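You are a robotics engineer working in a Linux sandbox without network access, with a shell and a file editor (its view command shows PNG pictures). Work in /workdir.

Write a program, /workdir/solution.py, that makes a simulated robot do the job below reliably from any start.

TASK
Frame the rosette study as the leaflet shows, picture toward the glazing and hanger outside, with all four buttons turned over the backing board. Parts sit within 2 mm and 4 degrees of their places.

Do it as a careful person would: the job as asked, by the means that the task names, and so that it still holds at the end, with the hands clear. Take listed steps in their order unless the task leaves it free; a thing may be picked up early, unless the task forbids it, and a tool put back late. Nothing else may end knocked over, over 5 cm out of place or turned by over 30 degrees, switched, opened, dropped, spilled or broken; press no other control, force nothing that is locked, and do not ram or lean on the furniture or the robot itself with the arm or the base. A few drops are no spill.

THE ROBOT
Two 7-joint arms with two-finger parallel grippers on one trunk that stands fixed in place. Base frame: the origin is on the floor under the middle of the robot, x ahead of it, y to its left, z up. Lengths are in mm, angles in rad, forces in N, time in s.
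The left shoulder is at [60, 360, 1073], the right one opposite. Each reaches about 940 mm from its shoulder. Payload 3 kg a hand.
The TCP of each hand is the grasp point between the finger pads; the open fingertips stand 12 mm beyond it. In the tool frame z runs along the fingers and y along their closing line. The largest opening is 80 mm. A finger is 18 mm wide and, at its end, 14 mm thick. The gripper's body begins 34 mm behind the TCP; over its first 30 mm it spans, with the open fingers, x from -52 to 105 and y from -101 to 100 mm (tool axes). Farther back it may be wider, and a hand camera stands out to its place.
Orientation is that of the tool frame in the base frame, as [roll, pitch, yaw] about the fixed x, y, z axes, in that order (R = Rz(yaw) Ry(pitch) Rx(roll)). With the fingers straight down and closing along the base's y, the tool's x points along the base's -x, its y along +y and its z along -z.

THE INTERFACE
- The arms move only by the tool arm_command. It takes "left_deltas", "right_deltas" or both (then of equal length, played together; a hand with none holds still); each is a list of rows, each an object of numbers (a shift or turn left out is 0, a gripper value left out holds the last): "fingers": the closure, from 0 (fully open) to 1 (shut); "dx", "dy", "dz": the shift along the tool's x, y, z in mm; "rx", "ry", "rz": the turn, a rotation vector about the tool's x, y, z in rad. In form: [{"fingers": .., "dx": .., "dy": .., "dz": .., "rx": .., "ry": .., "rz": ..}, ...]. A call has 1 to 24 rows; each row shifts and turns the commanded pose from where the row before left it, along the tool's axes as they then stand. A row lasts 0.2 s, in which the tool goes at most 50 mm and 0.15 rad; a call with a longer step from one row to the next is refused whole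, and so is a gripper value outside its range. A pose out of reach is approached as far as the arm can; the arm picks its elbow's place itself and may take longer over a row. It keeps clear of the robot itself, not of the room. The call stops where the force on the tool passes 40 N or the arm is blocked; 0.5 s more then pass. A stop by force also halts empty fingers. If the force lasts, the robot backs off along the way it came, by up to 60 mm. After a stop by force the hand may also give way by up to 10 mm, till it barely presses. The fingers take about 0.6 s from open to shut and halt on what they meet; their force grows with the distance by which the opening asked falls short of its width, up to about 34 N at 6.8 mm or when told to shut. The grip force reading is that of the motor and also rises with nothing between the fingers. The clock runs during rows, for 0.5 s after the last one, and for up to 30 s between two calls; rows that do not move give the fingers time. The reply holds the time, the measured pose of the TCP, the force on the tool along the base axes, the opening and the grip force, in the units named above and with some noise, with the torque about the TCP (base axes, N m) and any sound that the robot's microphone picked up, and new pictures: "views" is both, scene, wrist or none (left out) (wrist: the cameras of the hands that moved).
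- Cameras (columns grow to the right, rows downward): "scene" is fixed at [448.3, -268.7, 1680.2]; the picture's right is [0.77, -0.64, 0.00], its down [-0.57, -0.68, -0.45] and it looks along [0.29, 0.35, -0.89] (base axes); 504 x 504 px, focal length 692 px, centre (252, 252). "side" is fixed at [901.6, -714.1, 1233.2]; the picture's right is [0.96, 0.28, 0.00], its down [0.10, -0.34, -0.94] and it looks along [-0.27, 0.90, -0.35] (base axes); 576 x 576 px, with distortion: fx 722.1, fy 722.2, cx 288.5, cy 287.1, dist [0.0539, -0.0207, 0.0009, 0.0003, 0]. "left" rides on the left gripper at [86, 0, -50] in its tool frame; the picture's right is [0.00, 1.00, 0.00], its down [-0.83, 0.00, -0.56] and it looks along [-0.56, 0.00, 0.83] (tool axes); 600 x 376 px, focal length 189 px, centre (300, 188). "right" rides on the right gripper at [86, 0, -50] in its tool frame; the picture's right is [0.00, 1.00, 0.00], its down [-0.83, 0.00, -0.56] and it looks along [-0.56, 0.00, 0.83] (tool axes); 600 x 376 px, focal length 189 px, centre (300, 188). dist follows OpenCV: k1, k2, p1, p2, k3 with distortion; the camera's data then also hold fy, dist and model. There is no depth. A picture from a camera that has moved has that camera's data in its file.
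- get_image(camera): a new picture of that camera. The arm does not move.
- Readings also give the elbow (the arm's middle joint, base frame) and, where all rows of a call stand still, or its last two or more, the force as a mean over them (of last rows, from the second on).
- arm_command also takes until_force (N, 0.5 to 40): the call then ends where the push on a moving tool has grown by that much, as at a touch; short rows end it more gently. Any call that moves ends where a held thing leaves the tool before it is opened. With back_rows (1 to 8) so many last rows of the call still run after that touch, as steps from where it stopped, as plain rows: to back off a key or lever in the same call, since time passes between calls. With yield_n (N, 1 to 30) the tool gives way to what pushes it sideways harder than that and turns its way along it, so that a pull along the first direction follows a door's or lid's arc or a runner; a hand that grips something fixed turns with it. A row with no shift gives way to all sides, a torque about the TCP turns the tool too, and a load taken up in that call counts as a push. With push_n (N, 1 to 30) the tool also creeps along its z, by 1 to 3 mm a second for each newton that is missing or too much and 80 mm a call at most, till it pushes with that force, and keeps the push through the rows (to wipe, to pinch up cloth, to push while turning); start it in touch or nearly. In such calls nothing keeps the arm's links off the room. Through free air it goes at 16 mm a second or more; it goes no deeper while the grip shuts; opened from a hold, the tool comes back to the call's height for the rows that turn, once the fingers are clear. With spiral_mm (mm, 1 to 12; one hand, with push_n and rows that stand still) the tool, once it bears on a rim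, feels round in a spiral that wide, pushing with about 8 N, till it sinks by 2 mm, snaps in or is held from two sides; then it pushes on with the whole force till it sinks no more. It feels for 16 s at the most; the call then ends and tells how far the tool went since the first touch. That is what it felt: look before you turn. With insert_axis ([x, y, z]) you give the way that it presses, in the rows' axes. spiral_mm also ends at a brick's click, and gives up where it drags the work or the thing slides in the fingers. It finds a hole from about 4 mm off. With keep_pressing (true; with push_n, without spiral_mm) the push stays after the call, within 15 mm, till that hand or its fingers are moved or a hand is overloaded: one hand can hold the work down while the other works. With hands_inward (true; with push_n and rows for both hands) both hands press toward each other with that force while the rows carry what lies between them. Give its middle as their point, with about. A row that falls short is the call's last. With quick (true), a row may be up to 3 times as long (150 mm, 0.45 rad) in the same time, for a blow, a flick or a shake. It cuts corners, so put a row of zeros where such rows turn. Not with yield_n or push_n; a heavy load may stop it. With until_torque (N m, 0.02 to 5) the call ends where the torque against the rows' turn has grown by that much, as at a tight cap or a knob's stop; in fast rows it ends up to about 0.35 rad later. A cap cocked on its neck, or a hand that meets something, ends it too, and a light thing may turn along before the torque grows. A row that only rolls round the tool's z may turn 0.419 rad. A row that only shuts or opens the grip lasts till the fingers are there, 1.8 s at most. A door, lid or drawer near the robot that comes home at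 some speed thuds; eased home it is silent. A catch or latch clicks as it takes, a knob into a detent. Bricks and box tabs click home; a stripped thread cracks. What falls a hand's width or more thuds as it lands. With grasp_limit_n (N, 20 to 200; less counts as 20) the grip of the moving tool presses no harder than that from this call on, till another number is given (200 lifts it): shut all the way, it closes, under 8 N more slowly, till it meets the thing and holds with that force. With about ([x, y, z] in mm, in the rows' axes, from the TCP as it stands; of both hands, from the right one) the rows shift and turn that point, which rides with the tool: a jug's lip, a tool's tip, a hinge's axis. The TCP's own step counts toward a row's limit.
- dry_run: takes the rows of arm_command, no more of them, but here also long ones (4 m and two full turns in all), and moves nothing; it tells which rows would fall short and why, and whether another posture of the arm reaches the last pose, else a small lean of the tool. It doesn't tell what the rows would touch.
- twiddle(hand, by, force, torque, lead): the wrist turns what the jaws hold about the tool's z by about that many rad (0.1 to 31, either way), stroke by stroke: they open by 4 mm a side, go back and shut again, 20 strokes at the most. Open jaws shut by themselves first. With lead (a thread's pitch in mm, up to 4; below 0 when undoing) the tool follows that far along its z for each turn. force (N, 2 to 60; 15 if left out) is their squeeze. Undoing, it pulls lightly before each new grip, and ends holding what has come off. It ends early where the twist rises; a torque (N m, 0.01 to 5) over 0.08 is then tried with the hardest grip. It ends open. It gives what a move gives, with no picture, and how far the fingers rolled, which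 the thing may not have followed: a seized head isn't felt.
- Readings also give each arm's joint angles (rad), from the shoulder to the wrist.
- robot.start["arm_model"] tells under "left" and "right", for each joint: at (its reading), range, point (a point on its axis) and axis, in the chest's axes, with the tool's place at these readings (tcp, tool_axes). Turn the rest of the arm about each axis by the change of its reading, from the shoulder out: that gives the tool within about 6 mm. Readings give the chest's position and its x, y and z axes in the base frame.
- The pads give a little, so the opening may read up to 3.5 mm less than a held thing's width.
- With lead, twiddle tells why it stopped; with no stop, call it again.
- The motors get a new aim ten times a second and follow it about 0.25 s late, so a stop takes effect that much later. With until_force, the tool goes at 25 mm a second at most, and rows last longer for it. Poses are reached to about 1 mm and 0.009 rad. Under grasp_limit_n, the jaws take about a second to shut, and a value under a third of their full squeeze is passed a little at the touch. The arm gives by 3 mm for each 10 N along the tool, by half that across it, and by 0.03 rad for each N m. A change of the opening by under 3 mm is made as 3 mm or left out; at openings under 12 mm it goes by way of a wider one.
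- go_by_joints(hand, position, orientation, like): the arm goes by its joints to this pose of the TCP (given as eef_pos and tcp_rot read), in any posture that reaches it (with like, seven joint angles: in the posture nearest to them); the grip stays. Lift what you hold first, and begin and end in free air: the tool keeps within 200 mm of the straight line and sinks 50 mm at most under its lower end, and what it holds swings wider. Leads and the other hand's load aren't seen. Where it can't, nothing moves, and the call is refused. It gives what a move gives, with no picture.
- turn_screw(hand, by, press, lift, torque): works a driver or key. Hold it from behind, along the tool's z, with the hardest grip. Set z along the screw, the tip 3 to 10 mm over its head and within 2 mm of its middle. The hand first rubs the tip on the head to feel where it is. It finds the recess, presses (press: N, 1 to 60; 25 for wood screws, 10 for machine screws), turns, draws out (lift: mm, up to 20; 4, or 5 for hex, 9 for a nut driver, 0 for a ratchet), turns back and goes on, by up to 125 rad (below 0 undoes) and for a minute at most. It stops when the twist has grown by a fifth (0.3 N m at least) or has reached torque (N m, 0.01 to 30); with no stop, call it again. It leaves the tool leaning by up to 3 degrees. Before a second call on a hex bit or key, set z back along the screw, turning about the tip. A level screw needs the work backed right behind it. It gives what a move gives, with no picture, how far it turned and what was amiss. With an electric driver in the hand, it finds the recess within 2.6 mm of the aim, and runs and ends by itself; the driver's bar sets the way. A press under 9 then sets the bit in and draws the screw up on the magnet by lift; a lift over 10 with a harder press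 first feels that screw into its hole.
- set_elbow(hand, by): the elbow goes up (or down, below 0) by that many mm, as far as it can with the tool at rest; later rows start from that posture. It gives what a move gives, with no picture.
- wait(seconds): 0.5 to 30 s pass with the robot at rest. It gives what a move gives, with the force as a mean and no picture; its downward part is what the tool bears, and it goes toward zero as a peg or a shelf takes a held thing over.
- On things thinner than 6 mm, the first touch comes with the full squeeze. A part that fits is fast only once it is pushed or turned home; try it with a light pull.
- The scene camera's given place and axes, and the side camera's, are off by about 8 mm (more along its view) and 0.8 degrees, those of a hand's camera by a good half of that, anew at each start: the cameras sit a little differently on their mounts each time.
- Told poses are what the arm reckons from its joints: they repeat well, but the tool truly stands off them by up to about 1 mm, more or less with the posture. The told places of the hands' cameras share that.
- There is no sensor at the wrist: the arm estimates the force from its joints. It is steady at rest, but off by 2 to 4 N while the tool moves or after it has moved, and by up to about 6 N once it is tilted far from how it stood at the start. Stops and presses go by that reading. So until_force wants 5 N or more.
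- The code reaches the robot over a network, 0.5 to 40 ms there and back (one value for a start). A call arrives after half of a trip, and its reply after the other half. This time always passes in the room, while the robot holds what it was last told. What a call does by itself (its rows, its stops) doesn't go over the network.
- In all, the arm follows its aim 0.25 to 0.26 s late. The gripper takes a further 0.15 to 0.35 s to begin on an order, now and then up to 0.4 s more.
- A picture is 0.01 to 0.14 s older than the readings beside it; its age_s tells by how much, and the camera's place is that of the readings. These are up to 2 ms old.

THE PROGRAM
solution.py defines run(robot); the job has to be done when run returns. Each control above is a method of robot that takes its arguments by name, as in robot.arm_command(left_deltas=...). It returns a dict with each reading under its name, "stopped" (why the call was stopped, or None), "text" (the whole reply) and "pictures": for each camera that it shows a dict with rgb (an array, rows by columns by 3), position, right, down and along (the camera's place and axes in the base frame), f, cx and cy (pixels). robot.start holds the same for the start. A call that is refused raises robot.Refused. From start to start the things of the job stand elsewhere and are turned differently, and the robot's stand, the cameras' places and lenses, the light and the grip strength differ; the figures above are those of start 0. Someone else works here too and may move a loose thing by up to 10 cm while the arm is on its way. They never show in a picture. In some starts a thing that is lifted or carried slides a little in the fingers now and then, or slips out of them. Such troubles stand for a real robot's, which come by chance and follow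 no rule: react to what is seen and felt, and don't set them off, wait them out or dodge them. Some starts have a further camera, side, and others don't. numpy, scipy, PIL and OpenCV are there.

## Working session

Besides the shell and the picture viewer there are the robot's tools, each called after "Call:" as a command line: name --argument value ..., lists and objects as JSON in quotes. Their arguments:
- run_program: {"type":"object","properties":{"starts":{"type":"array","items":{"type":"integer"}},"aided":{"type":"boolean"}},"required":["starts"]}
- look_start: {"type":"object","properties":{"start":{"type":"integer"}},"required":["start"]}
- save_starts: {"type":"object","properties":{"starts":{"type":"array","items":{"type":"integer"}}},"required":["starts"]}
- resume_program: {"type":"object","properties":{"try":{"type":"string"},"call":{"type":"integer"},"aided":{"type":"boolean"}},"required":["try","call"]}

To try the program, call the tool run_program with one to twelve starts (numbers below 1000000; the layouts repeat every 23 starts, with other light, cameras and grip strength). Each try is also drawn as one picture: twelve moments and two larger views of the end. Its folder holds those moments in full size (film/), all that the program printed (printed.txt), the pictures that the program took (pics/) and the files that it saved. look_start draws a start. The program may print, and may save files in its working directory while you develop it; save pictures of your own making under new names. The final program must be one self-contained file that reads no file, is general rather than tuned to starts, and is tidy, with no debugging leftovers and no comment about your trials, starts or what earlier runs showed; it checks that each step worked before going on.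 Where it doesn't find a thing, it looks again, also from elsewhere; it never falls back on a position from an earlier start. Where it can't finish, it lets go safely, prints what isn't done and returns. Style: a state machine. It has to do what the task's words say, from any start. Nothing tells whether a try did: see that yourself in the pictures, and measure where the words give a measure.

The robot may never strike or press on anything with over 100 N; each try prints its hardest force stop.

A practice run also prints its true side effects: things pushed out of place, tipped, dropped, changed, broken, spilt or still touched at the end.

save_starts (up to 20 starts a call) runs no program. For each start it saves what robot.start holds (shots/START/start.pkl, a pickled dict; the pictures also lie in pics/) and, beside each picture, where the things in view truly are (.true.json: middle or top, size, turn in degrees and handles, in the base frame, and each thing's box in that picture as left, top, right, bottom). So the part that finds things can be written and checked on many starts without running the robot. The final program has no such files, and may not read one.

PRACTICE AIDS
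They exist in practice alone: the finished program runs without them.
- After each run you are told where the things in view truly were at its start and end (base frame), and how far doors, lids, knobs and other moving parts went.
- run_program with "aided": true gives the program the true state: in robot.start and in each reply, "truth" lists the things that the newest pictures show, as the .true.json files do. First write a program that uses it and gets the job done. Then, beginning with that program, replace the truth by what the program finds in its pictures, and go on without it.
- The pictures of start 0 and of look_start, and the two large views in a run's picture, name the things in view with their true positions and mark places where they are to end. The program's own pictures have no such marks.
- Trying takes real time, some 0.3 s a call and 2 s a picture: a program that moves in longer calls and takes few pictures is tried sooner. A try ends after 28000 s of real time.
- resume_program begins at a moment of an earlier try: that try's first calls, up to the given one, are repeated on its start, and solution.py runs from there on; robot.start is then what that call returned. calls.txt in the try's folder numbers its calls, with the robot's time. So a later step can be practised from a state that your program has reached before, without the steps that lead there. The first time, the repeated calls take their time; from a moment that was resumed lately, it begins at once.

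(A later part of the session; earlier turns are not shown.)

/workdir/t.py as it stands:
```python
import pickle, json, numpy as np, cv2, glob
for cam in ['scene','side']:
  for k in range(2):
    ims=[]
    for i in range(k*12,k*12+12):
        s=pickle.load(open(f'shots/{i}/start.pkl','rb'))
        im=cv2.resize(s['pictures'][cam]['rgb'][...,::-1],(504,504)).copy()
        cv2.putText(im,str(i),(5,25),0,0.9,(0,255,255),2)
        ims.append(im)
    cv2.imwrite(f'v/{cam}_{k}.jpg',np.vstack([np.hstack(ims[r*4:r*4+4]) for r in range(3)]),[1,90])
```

View /workdir/v/scene_0.jpg

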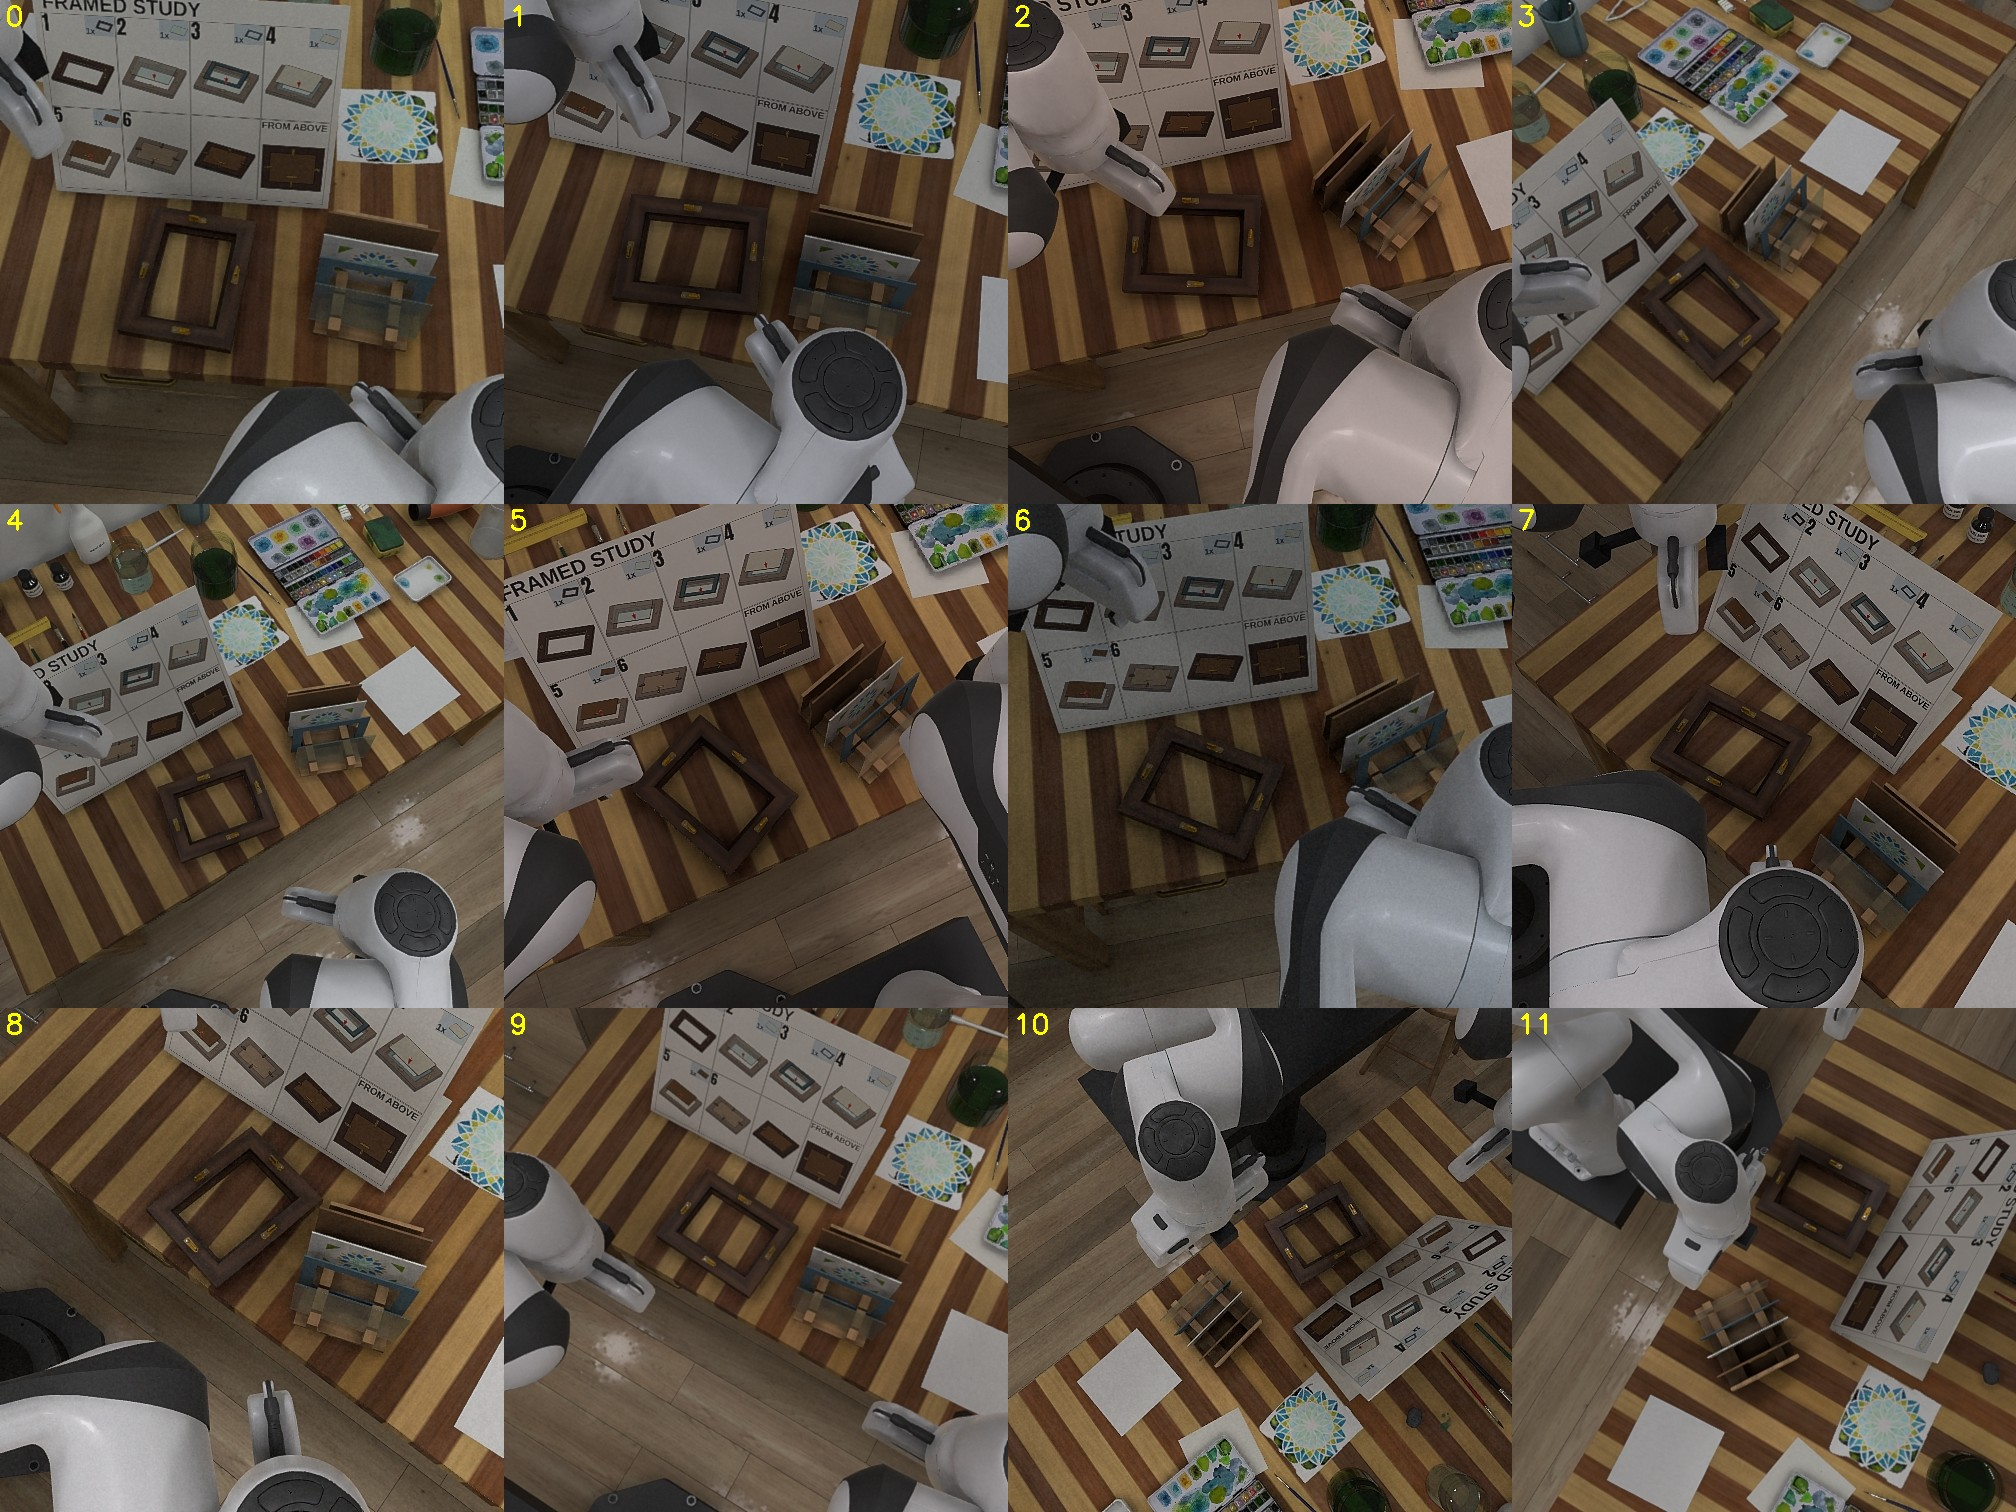

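View /workdir/v/side_0.jpg

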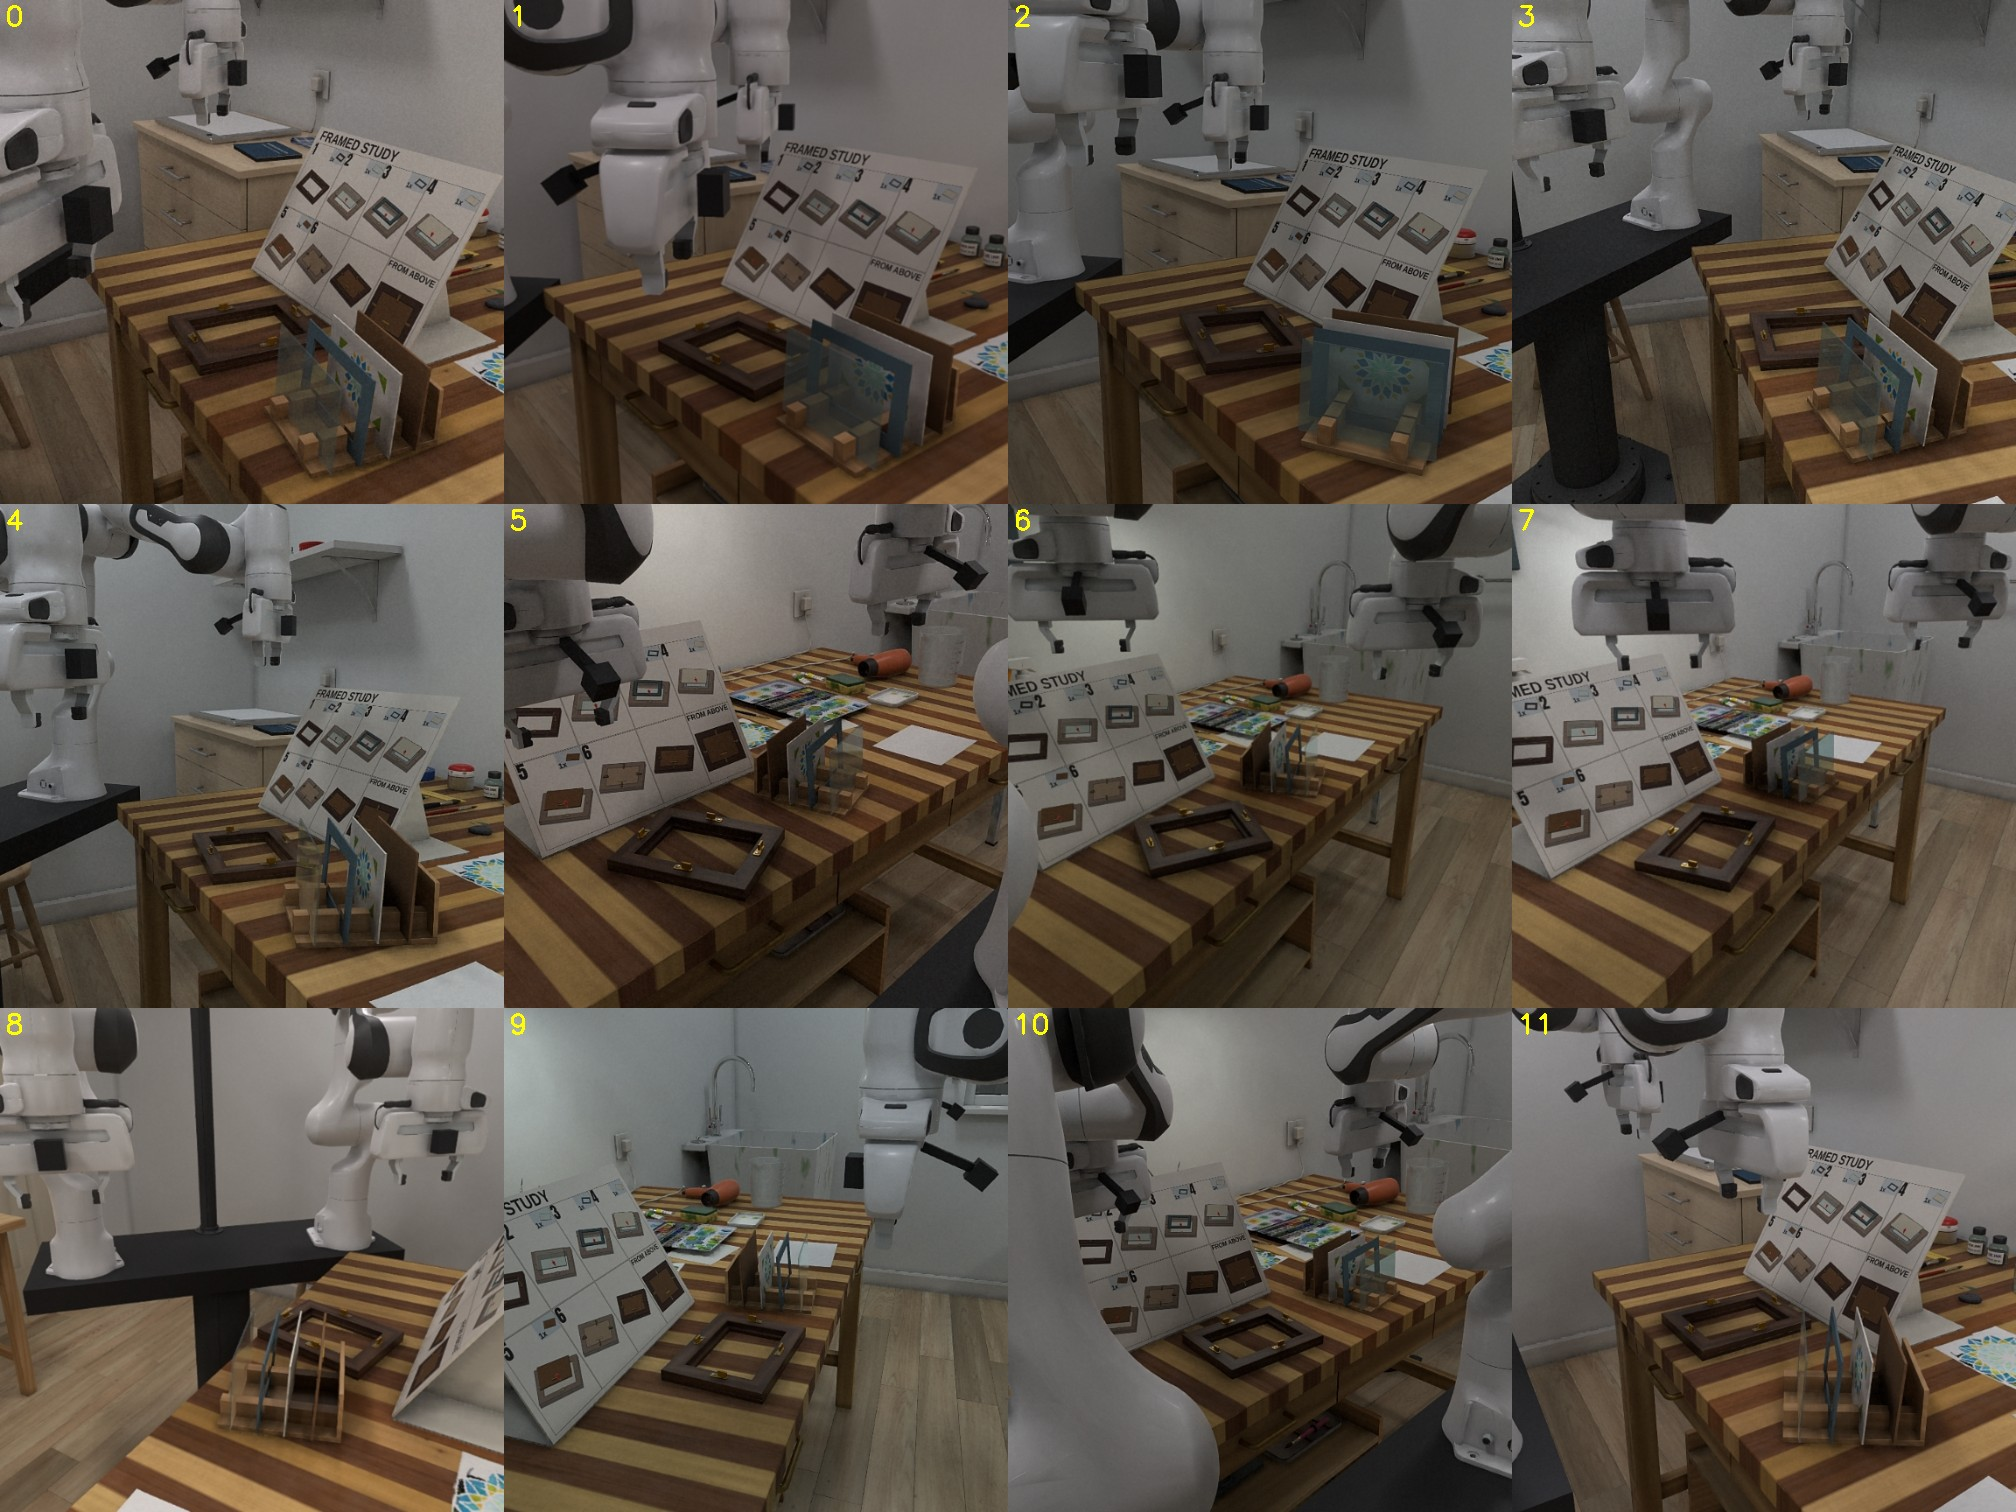

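```bash
cd /workdir; cat > solution.py <<'E'
import numpy as np, pickle, os, time
from scipy.spatial.transform import Rotation as Rot
def pose(r,h): return np.array(r[h+'_eef_pos'],float), Rot.from_euler('xyz',r[h+'_tcp_rot']).as_matrix()
def Rz(a): return Rot.from_euler('z',a,degrees=True).as_matrix()
def Ry(a): return Rot.from_euler('y',a,degrees=True).as_matrix()
def Rx(a): return Rot.from_euler('x',a,degrees=True).as_matrix()
DOWN=np.diag([-1.,1,-1])
def run(robot):
    print(os.getcwd(), os.listdir('.'), os.path.exists('/workdir/t.py'), os.cpu_count())
    print([a for a in dir(robot) if not a.startswith('_')])
    last=[robot.start]; log=[]
    print(robot.start['truth'])
    def move(h,p,R):
        p0,R0=pose(last[0],h); p=np.array(p,float)
        rv=Rot.from_matrix(R0.T@R).as_rotvec()
        n=int(max(np.linalg.norm(p-p0)/40,np.linalg.norm(rv)/0.14))+1
        rows=[]
        for i in range(n):
            d=(R0@Rot.from_rotvec(rv*i/n).as_matrix()).T@(p-p0)/n
            rows.append(dict(zip(['dx','dy','dz','rx','ry','rz'],map(float,[*d,*(rv/n)]))))
        print(robot.dry_run(**{h+'_deltas':rows[:24]}))
        for i in range(0,n,24):
            last[0]=robot.arm_command(**{h+'_deltas':rows[i:i+24]})
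        print(p,last[0]['text'])
    def snap(h):
        r=robot.get_image(camera=h); log.append(r)
        if len(log)==1: print({k:v for k,v in r.items() if k!='pictures'})
    move('left',[540,163,880],DOWN); snap('left')
    move('left',[540,163,820],DOWN); snap('left')
    move('left',[500,163,800],DOWN); snap('left')
    move('left',[450,163,810],DOWN); snap('left')
    move('left',[500,300,1050],DOWN)
    move('right',[560,-160,1000],Rz(100)@DOWN); snap('right')
    move('right',[560,-170,900],Rz(100)@DOWN); snap('right')
    move('right',[620,-170,900],Rz(100)@DOWN); snap('right')
    move('right',[580,-260,900],Rz(100)@DOWN); snap('right')
    move('right',[580,-240,800],Rz(100)@DOWN@Ry(-25)); snap('right')
    move('right',[625,-232,800],Rz(100)@DOWN@Ry(-25)); snap('right')
    move('right',[520,-252,800],Rz(100)@DOWN@Ry(-25)); snap('right')
    move('right',[580,-260,950],Rz(100)@DOWN)
    move('right',[640,-150,910],Rz(140)@DOWN); snap('right')
    pickle.dump(log,open('log.pkl','wb'))
E
```

```text
(no output)
```

Call:
run_program --starts '[16]' --aided true

```text
start 16: the program ran to its end; ended at 21 s after 40 calls; force stops 0; side effects: none; picture: runs/003_start16/film.png
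truly, at the start (base frame, mm): picture frame middle [507.0, 163.0, 769.0], turned -88.0 degrees; glazing pane middle [496.0, -145.0, 821.0], turned -79.0 degrees; window mount middle [533.0, -138.0, 821.0], turned -79.0 degrees; rosette study middle [567.0, -131.0, 821.0], turned -79.0 degrees; backing board middle [603.0, -124.0, 821.0], turned -79.0 degrees; framing leaflet middle [762.0, 191.0, 893.0], turned -88.0 degrees; back turn button middle [572.0, 175.0, 782.0], turned to 0.0 degrees (shut 0.0, open 90.0); framing rack middle [555.0, -133.0, 797.0], turned -79.0 degrees; paper towel middle [770.0, -295.0, 760.0], its own corners [[717.0, -214.0, 761.0], [690.0, -351.0, 760.0], [823.0, -377.0, 760.0], [849.0, -239.0, 761.0]], 100% lying open; blank sheet middle [530.0, -360.0, 760.0], its own corners [[449.0, -283.0, 761.0], [461.0, -448.0, 761.0], [610.0, -437.0, 761.0], [599.0, -273.0, 761.0]], 100% lying open; left turn button middle [494.0, 251.0, 782.0], turned to 0.0 degrees (shut 0.0, open 90.0); mixing flap middle [790.0, -365.0, 772.0], turned to 180.0 degrees (shut 0.0, open 180.0); right turn button middle [519.0, 75.0, 782.0], turned to 0.0 degrees (shut 0.0, open 90.0); front turn button middle [441.0, 151.0, 782.0], turned to 0.0 degrees (shut 0.0, open 90.0); bronze pan middle [861.0, -275.0, 767.0], turned -90.0 degrees; copper pan middle [861.0, -291.0, 767.0], turned -90.0 degrees
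truly, at the end (base frame, mm): picture frame middle [507.0, 163.0, 769.0], turned -88.0 degrees; glazing pane middle [496.0, -145.0, 821.0], turned -79.0 degrees; window mount middle [533.0, -138.0, 821.0], turned -79.0 degrees; rosette study middle [567.0, -131.0, 821.0], turned -79.0 degrees; backing board middle [603.0, -124.0, 821.0], turned -79.0 degrees; framing rack middle [555.0, -133.0, 797.0], turned -79.0 degrees; paper towel middle [770.0, -295.0, 760.0], its own corners [[717.0, -214.0, 761.0], [690.0, -351.0, 760.0], [823.0, -377.0, 760.0], [849.0, -239.0, 761.0]], 100% lying open; flower painting middle [843.0, -120.0, 761.0], its own corners [[764.0, -38.0, 762.0], [775.0, -207.0, 763.0], [920.0, -200.0, 762.0], [914.0, -35.0, 762.0]], 100% lying open; left turn button middle [494.0, 251.0, 782.0], turned to 0.0 degrees (shut 0.0, open 90.0); blank sheet middle [530.0, -360.0, 760.0], its own corners [[449.0, -283.0, 761.0], [461.0, -448.0, 761.0], [610.0, -437.0, 761.0], [599.0, -273.0, 761.0]], 100% lying open; right turn button middle [519.0, 75.0, 782.0], turned to 0.0 degrees (shut 0.0, open 90.0); mixing flap middle [790.0, -365.0, 772.0], turned to 180.0 degrees (shut 0.0, open 180.0); copper pan middle [861.0, -291.0, 767.0], turned -90.0 degrees; back turn button middle [572.0, 175.0, 782.0], turned to 0.0 degrees (shut 0.0, open 90.0); deep gold pan middle [861.0, -307.0, 767.0], turned -90.0 degrees; front turn button middle [441.0, 151.0, 782.0], turned to 0.0 degrees (shut 0.0, open 90.0)
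truly, parts that move: back turn button turns from 0 (shut) to 90 (open) degrees: 0 at the start, 0 to 0 on the way, 0 at the end; left turn button turns from 0 (shut) to 90 (open) degrees: 0 at the start, 0 to 0 on the way, 0 at the end; mixing flap turns from 0 (shut) to 180 (open) degrees: 180 at the start, 180 to 180 on the way, 180 at the end; right turn button turns from 0 (shut) to 90 (open) degrees: 0 at the start, 0 to 0 on the way, 0 at the end; front turn button turns from 0 (shut) to 90 (open) degrees: 0 at the start, 0 to 0 on the way, 0 at the end; brush drawer slides from 0 (shut) to 300 (open) mm: 0 at the start, 0 to 0 on the way, 0 at the end; tube drawer slides from 0 (shut) to 300 (open) mm: 0 at the start, 0 to 0 on the way, 0 at the end
599.0, -273.0, 761.0]], 'lies_open': 1.0}, {'name': 'paper towel', 'centre': [770.0, -295.0, 760.0], 'corners': [[849.0, -239.0, 761.0], [717.0, -214.0, 761.0], [690.0, -351.0, 760.0], [823.0, -377.0, 760.0]], 'top_z': 761.0, 'own_corners': [[717.0, -214.0, 761.0], [690.0, -351.0, 760.0], [823.0, -377.0, 760.0], [849.0, -239.0, 761.0]], 'lies_open': 1.0}, {'name': 'left turn button', 'centre': [494.0, 251.0, 782.0], 'moves': 'turns', 'axis': [0.0, 0.0, 1.0], 'pivot': [504.0, 251.0, 778.0], 'now': 0.0, 'shut_open': [0.0, 90.0]}, {'name': 'mixing flap', 'centre': [790.0, -365.0, 772.0], 'handles': [[739.0, -364.0, 774.0]], 'moves': 'turns', 'axis': [0.0, -1.0, 0.0], 'pivot': [843.0, -365.0, 775.0], 'now': 180.0, 'shut_open': [0.0, 180.0]}, {'name': 'back turn button', 'centre': [572.0, 175.0, 782.0], 'moves': 'turns', 'axis': [0.0, 0.0, 1.0], 'pivot': [573.0, 165.0, 778.0], 'now': 0.0, 'shut_open': [0.0, 90.0]}, {'name': 'front turn button', 'centre': [441.0, 151.0, 782.0], 'moves': 'turns', 'axis': [0.0, 0.0, 1.0], 'pivot':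 [441.0, 161.0, 778.0], 'now': 0.0, 'shut_open': [0.0, 90.0]}, {'name': 'copper pan', 'centre': [861.0, -291.0, 767.0], 'size': [16.0, 18.0, 10.0], 'yaw': -90.0, 'tilt': 0, 'foot_top_z': [763.0, 772.0]}, {'name': 'deep gold pan', 'centre': [861.0, -307.0, 767.0], 'size': [16.0, 18.0, 10.0], 'yaw': -90.0, 'tilt': 0, 'foot_top_z': [763.0, 772.0]}, {'name': 'pearl pink pan', 'centre': [861.0, -323.0, 767.0], 'size': [16.0, 18.0, 10.0], 'yaw': -90.0, 'tilt': 0, 'foot_top_z': [763.0, 772.0]}, {'name': 'pale gold pan', 'centre': [861.0, -339.0, 767.0], 'size': [16.0, 18.0, 10.0], 'yaw': -90.0, 'tilt': 0, 'foot_top_z': [763.0, 772.0]}], 'pictures': {}}
[ 640. -150.  910.] time: 20.8
left_eef_pos: [500.0, 299.4, 1050.4]
left_tcp_rot: [-3.141, 0.002, 3.141]
left_contact_force: [0.4, 0.5, 1.2]
left_ft_torque: [-0.15, -0.12, 0.15]
left_opening: 80.0
left_finger_force: 0.1
left_joint angles: [0.134, -0.286, 0.002, 2.44, 0.0, 0.988, 0.136]
left_elbow: [50.1, 360.9, 1399.0]
right_eef_pos: [639.9, -148.9, 908.7]
right_tcp_rot: [3.136, -0.007, -0.696]
right_contact_force: [-0.1, 2.4, 0.0]
right_ft_torque: [-0.22, 0.04, -0.04]
right_opening: 80.0
right_finger_force: 0.0
right_joint angles: [-0.019, 0.438, 0.393, 1.948, -0.239, 0.801, -1.937]
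right_elbow: [264.1, -332.0, 1327.1]
right joints allow a turn about the tool's z of: [4.712, -2.094]
chest position: [-0.1, -0.1, 1073.0]
chest axes: [[1.0, 0.0, 0.0001], [0.0, 1.0, 0.0001], [-0.0001, -0.0001, 1.0]]
```

```bash
cd /workdir; ls runs/003_start16 runs/003_start16/pics; cut -c1-420 runs/003_start16/printed.txt | head -30; head -5 runs/003_start16/calls.txt | cut -c1-300
cat > mont.py <<'E'
import sys, cv2, numpy as np
def mont(files,out,cols=2,s=1.6):
    ims=[]
    for f in files:
        im=cv2.imread(f) if isinstance(f,str) else f
        im=cv2.resize(im,None,fx=s,fy=s,interpolation=cv2.INTER_CUBIC)
        if isinstance(f,str): cv2.putText(im,f.split('/')[-1],(5,20),0,0.6,(0,255,255),2)
        ims.append(im)
    H=max(i.shape[0] for i in ims); W=max(i.shape[1] for i in ims)
    ims=[cv2.copyMakeBorder(i,0,H-i.shape[0],0,W-i.shape[1],0) for i in ims]
    while len(ims)%cols: ims.append(np.zeros_like(ims[0]))
    cv2.imwrite(out,np.vstack([np.hstack(ims[i:i+cols]) for i in range(0,len(ims),cols)]))
if __name__=='__main__':
    mont(sys.argv[4:],sys.argv[1],int(sys.argv[2]),float(sys.argv[3]))
E
python3 mont.py v/a.jpg 2 1.6 $(ls runs/003_start16/pics/*left.png | tail -4);  python3 mont.py v/b.jpg 2 1.4 $(ls runs/003_start16/pics/*right.png | tail -8)
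```

```text
runs/003_start16:
calls.txt
film
film.png
log.pkl
pics
printed.txt
solution.py

runs/003_start16/pics:
000_left.json
000_left.png
000_right.json
000_right.png
000_scene.json
000_scene.png
000_side.json
000_side.png
003_left.json
003_left.png
006_left.json
006_left.png
009_left.json
009_left.png
012_left.json
012_left.png
018_right.json
018_right.png
021_right.json
021_right.png
025_right.json
025_right.png
028_right.json
028_right.png
031_right.json
031_right.png
034_right.json
034_right.png
038_right.json
038_right.png
043_right.json
043_right.png
/workdir/runs/003_start16 ['.link', 'solution.py', 'printed.txt', 'pics'] True 2
['Refused', 'start']
[{'name': 'picture frame', 'centre': [507.0, 163.0, 769.0], 'size': [204.0, 160.0, 18.0], 'yaw': -88.0, 'tilt': 0, 'foot_top_z': [760.0, 778.0]}, {'name': 'glazing pane', 'centre': [496.0, -145.0, 821.0], 'size': [150.0, 106.0, 2.0], 'yaw': -79.0, 'tilt': 93, 'foot_top_z': [768.0, 874.0]}, {'name': 'window mount', 'centre': [533.0, -138.0, 821.0], 'size': [150.0, 106.0, 3.0], 'yaw': -79.0, 'tilt': 95, 'foot_top_z': [
{'stopped': None, 'text': 'every row is in reach', 'every row is in reach': '', 'truth': [{'name': 'picture frame', 'centre': [507.0, 163.0, 769.0], 'size': [204.0, 160.0, 18.0], 'yaw': -88.0, 'tilt': 0, 'foot_top_z': [760.0, 778.0]}, {'name': 'glazing pane', 'centre': [496.0, -145.0, 821.0], 'size': [150.0, 106.0, 2.0], 'yaw': -79.0, 'tilt': 93, 'foot_top_z': [768.0, 874.0]}, {'name': 'window mount', 'centre': [533.
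[540. 163. 880.] time: 1.8
left_eef_pos: [539.1, 162.3, 879.8]
left_tcp_rot: [3.141, 0.002, 3.142]
left_contact_force: [1.3, 0.4, 1.2]
left_ft_torque: [-0.06, -0.29, 0.15]
left_opening: 80.0
left_finger_force: 0.1
left_joint angles: [0.258, 0.225, 0.129, 2.337, -0.054, 0.579, 0.429]
left_elbow: [203.0, 311.1, 1363.0]
right_eef_pos: [627.4, -242.4, 1025.6]
right_tcp_rot: [-3.141, -0.002, 3.141]
right_contact_force: [-0.8, 0.1, 1.5]
right_ft_torque: [-0.02, 0.01, 0.03]
right_opening: 80.0
right_finger_force: 0.1
right_joint angles: [0.124, 0.14, 0.082, 2.012, -0.014, 0.991, 0.215]
right_elbow: [184.0, -338.0, 1374.0]
left joints allow a turn about the tool's z of: [4.712, -1.745]
chest position: [-0.1, 0.1, 1073.0]
chest axes: [[1.0, 0.0, 0.0001], [0.0, 1.0, -0.0001], [-0.0001, 0.0001, 1.0]]
{'stopped': None, 'text': 'taken', 'taken': '', 'truth': [{'name': 'picture frame', 'centre': [507.0, 163.0, 769.0], 'size': [204.0, 160.0, 18.0], 'yaw': -88.0, 'tilt': 0, 'foot_top_z': [760.0, 778.0]}, {'name': 'glazing pane', 'centre': [496.0, -145.0, 821.0], 'size': [150.0, 106.0, 2.0], 'yaw': -79.0, 'tilt': 93, 'foot_top_z': [768.0, 874.0]}, {'name': 'window mount', 'centre': [533.0, -138.0, 821.0], 'size': [150.
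{'stopped': None, 'text': 'every row is in reach', 'every row is in reach': '', 'truth': [{'name': 'picture frame', 'centre': [507.0, 163.0, 769.0], 'size': [204.0, 160.0, 18.0], 'yaw': -88.0, 'tilt': 0, 'foot_top_z': [760.0, 778.0]}, {'name': 'glazing pane', 'centre': [496.0, -145.0, 821.0], 'size': [150.0, 106.0, 2.0], 'yaw': -79.0, 'tilt': 93, 'foot_top_z': [768.0, 874.0]}, {'name': 'window mount', 'centre': [533.
[540. 163. 820.] time: 2.8
left_eef_pos: [541.2, 163.5, 820.7]
left_tcp_rot: [3.141, 0.002, 3.142]
left_contact_force: [0.5, -0.2, 1.9]
1 0.1 s dry_run
2 1.8 s arm_command
3 1.8 s get_image
4 1.8 s dry_run
5 2.8 s arm_command
```

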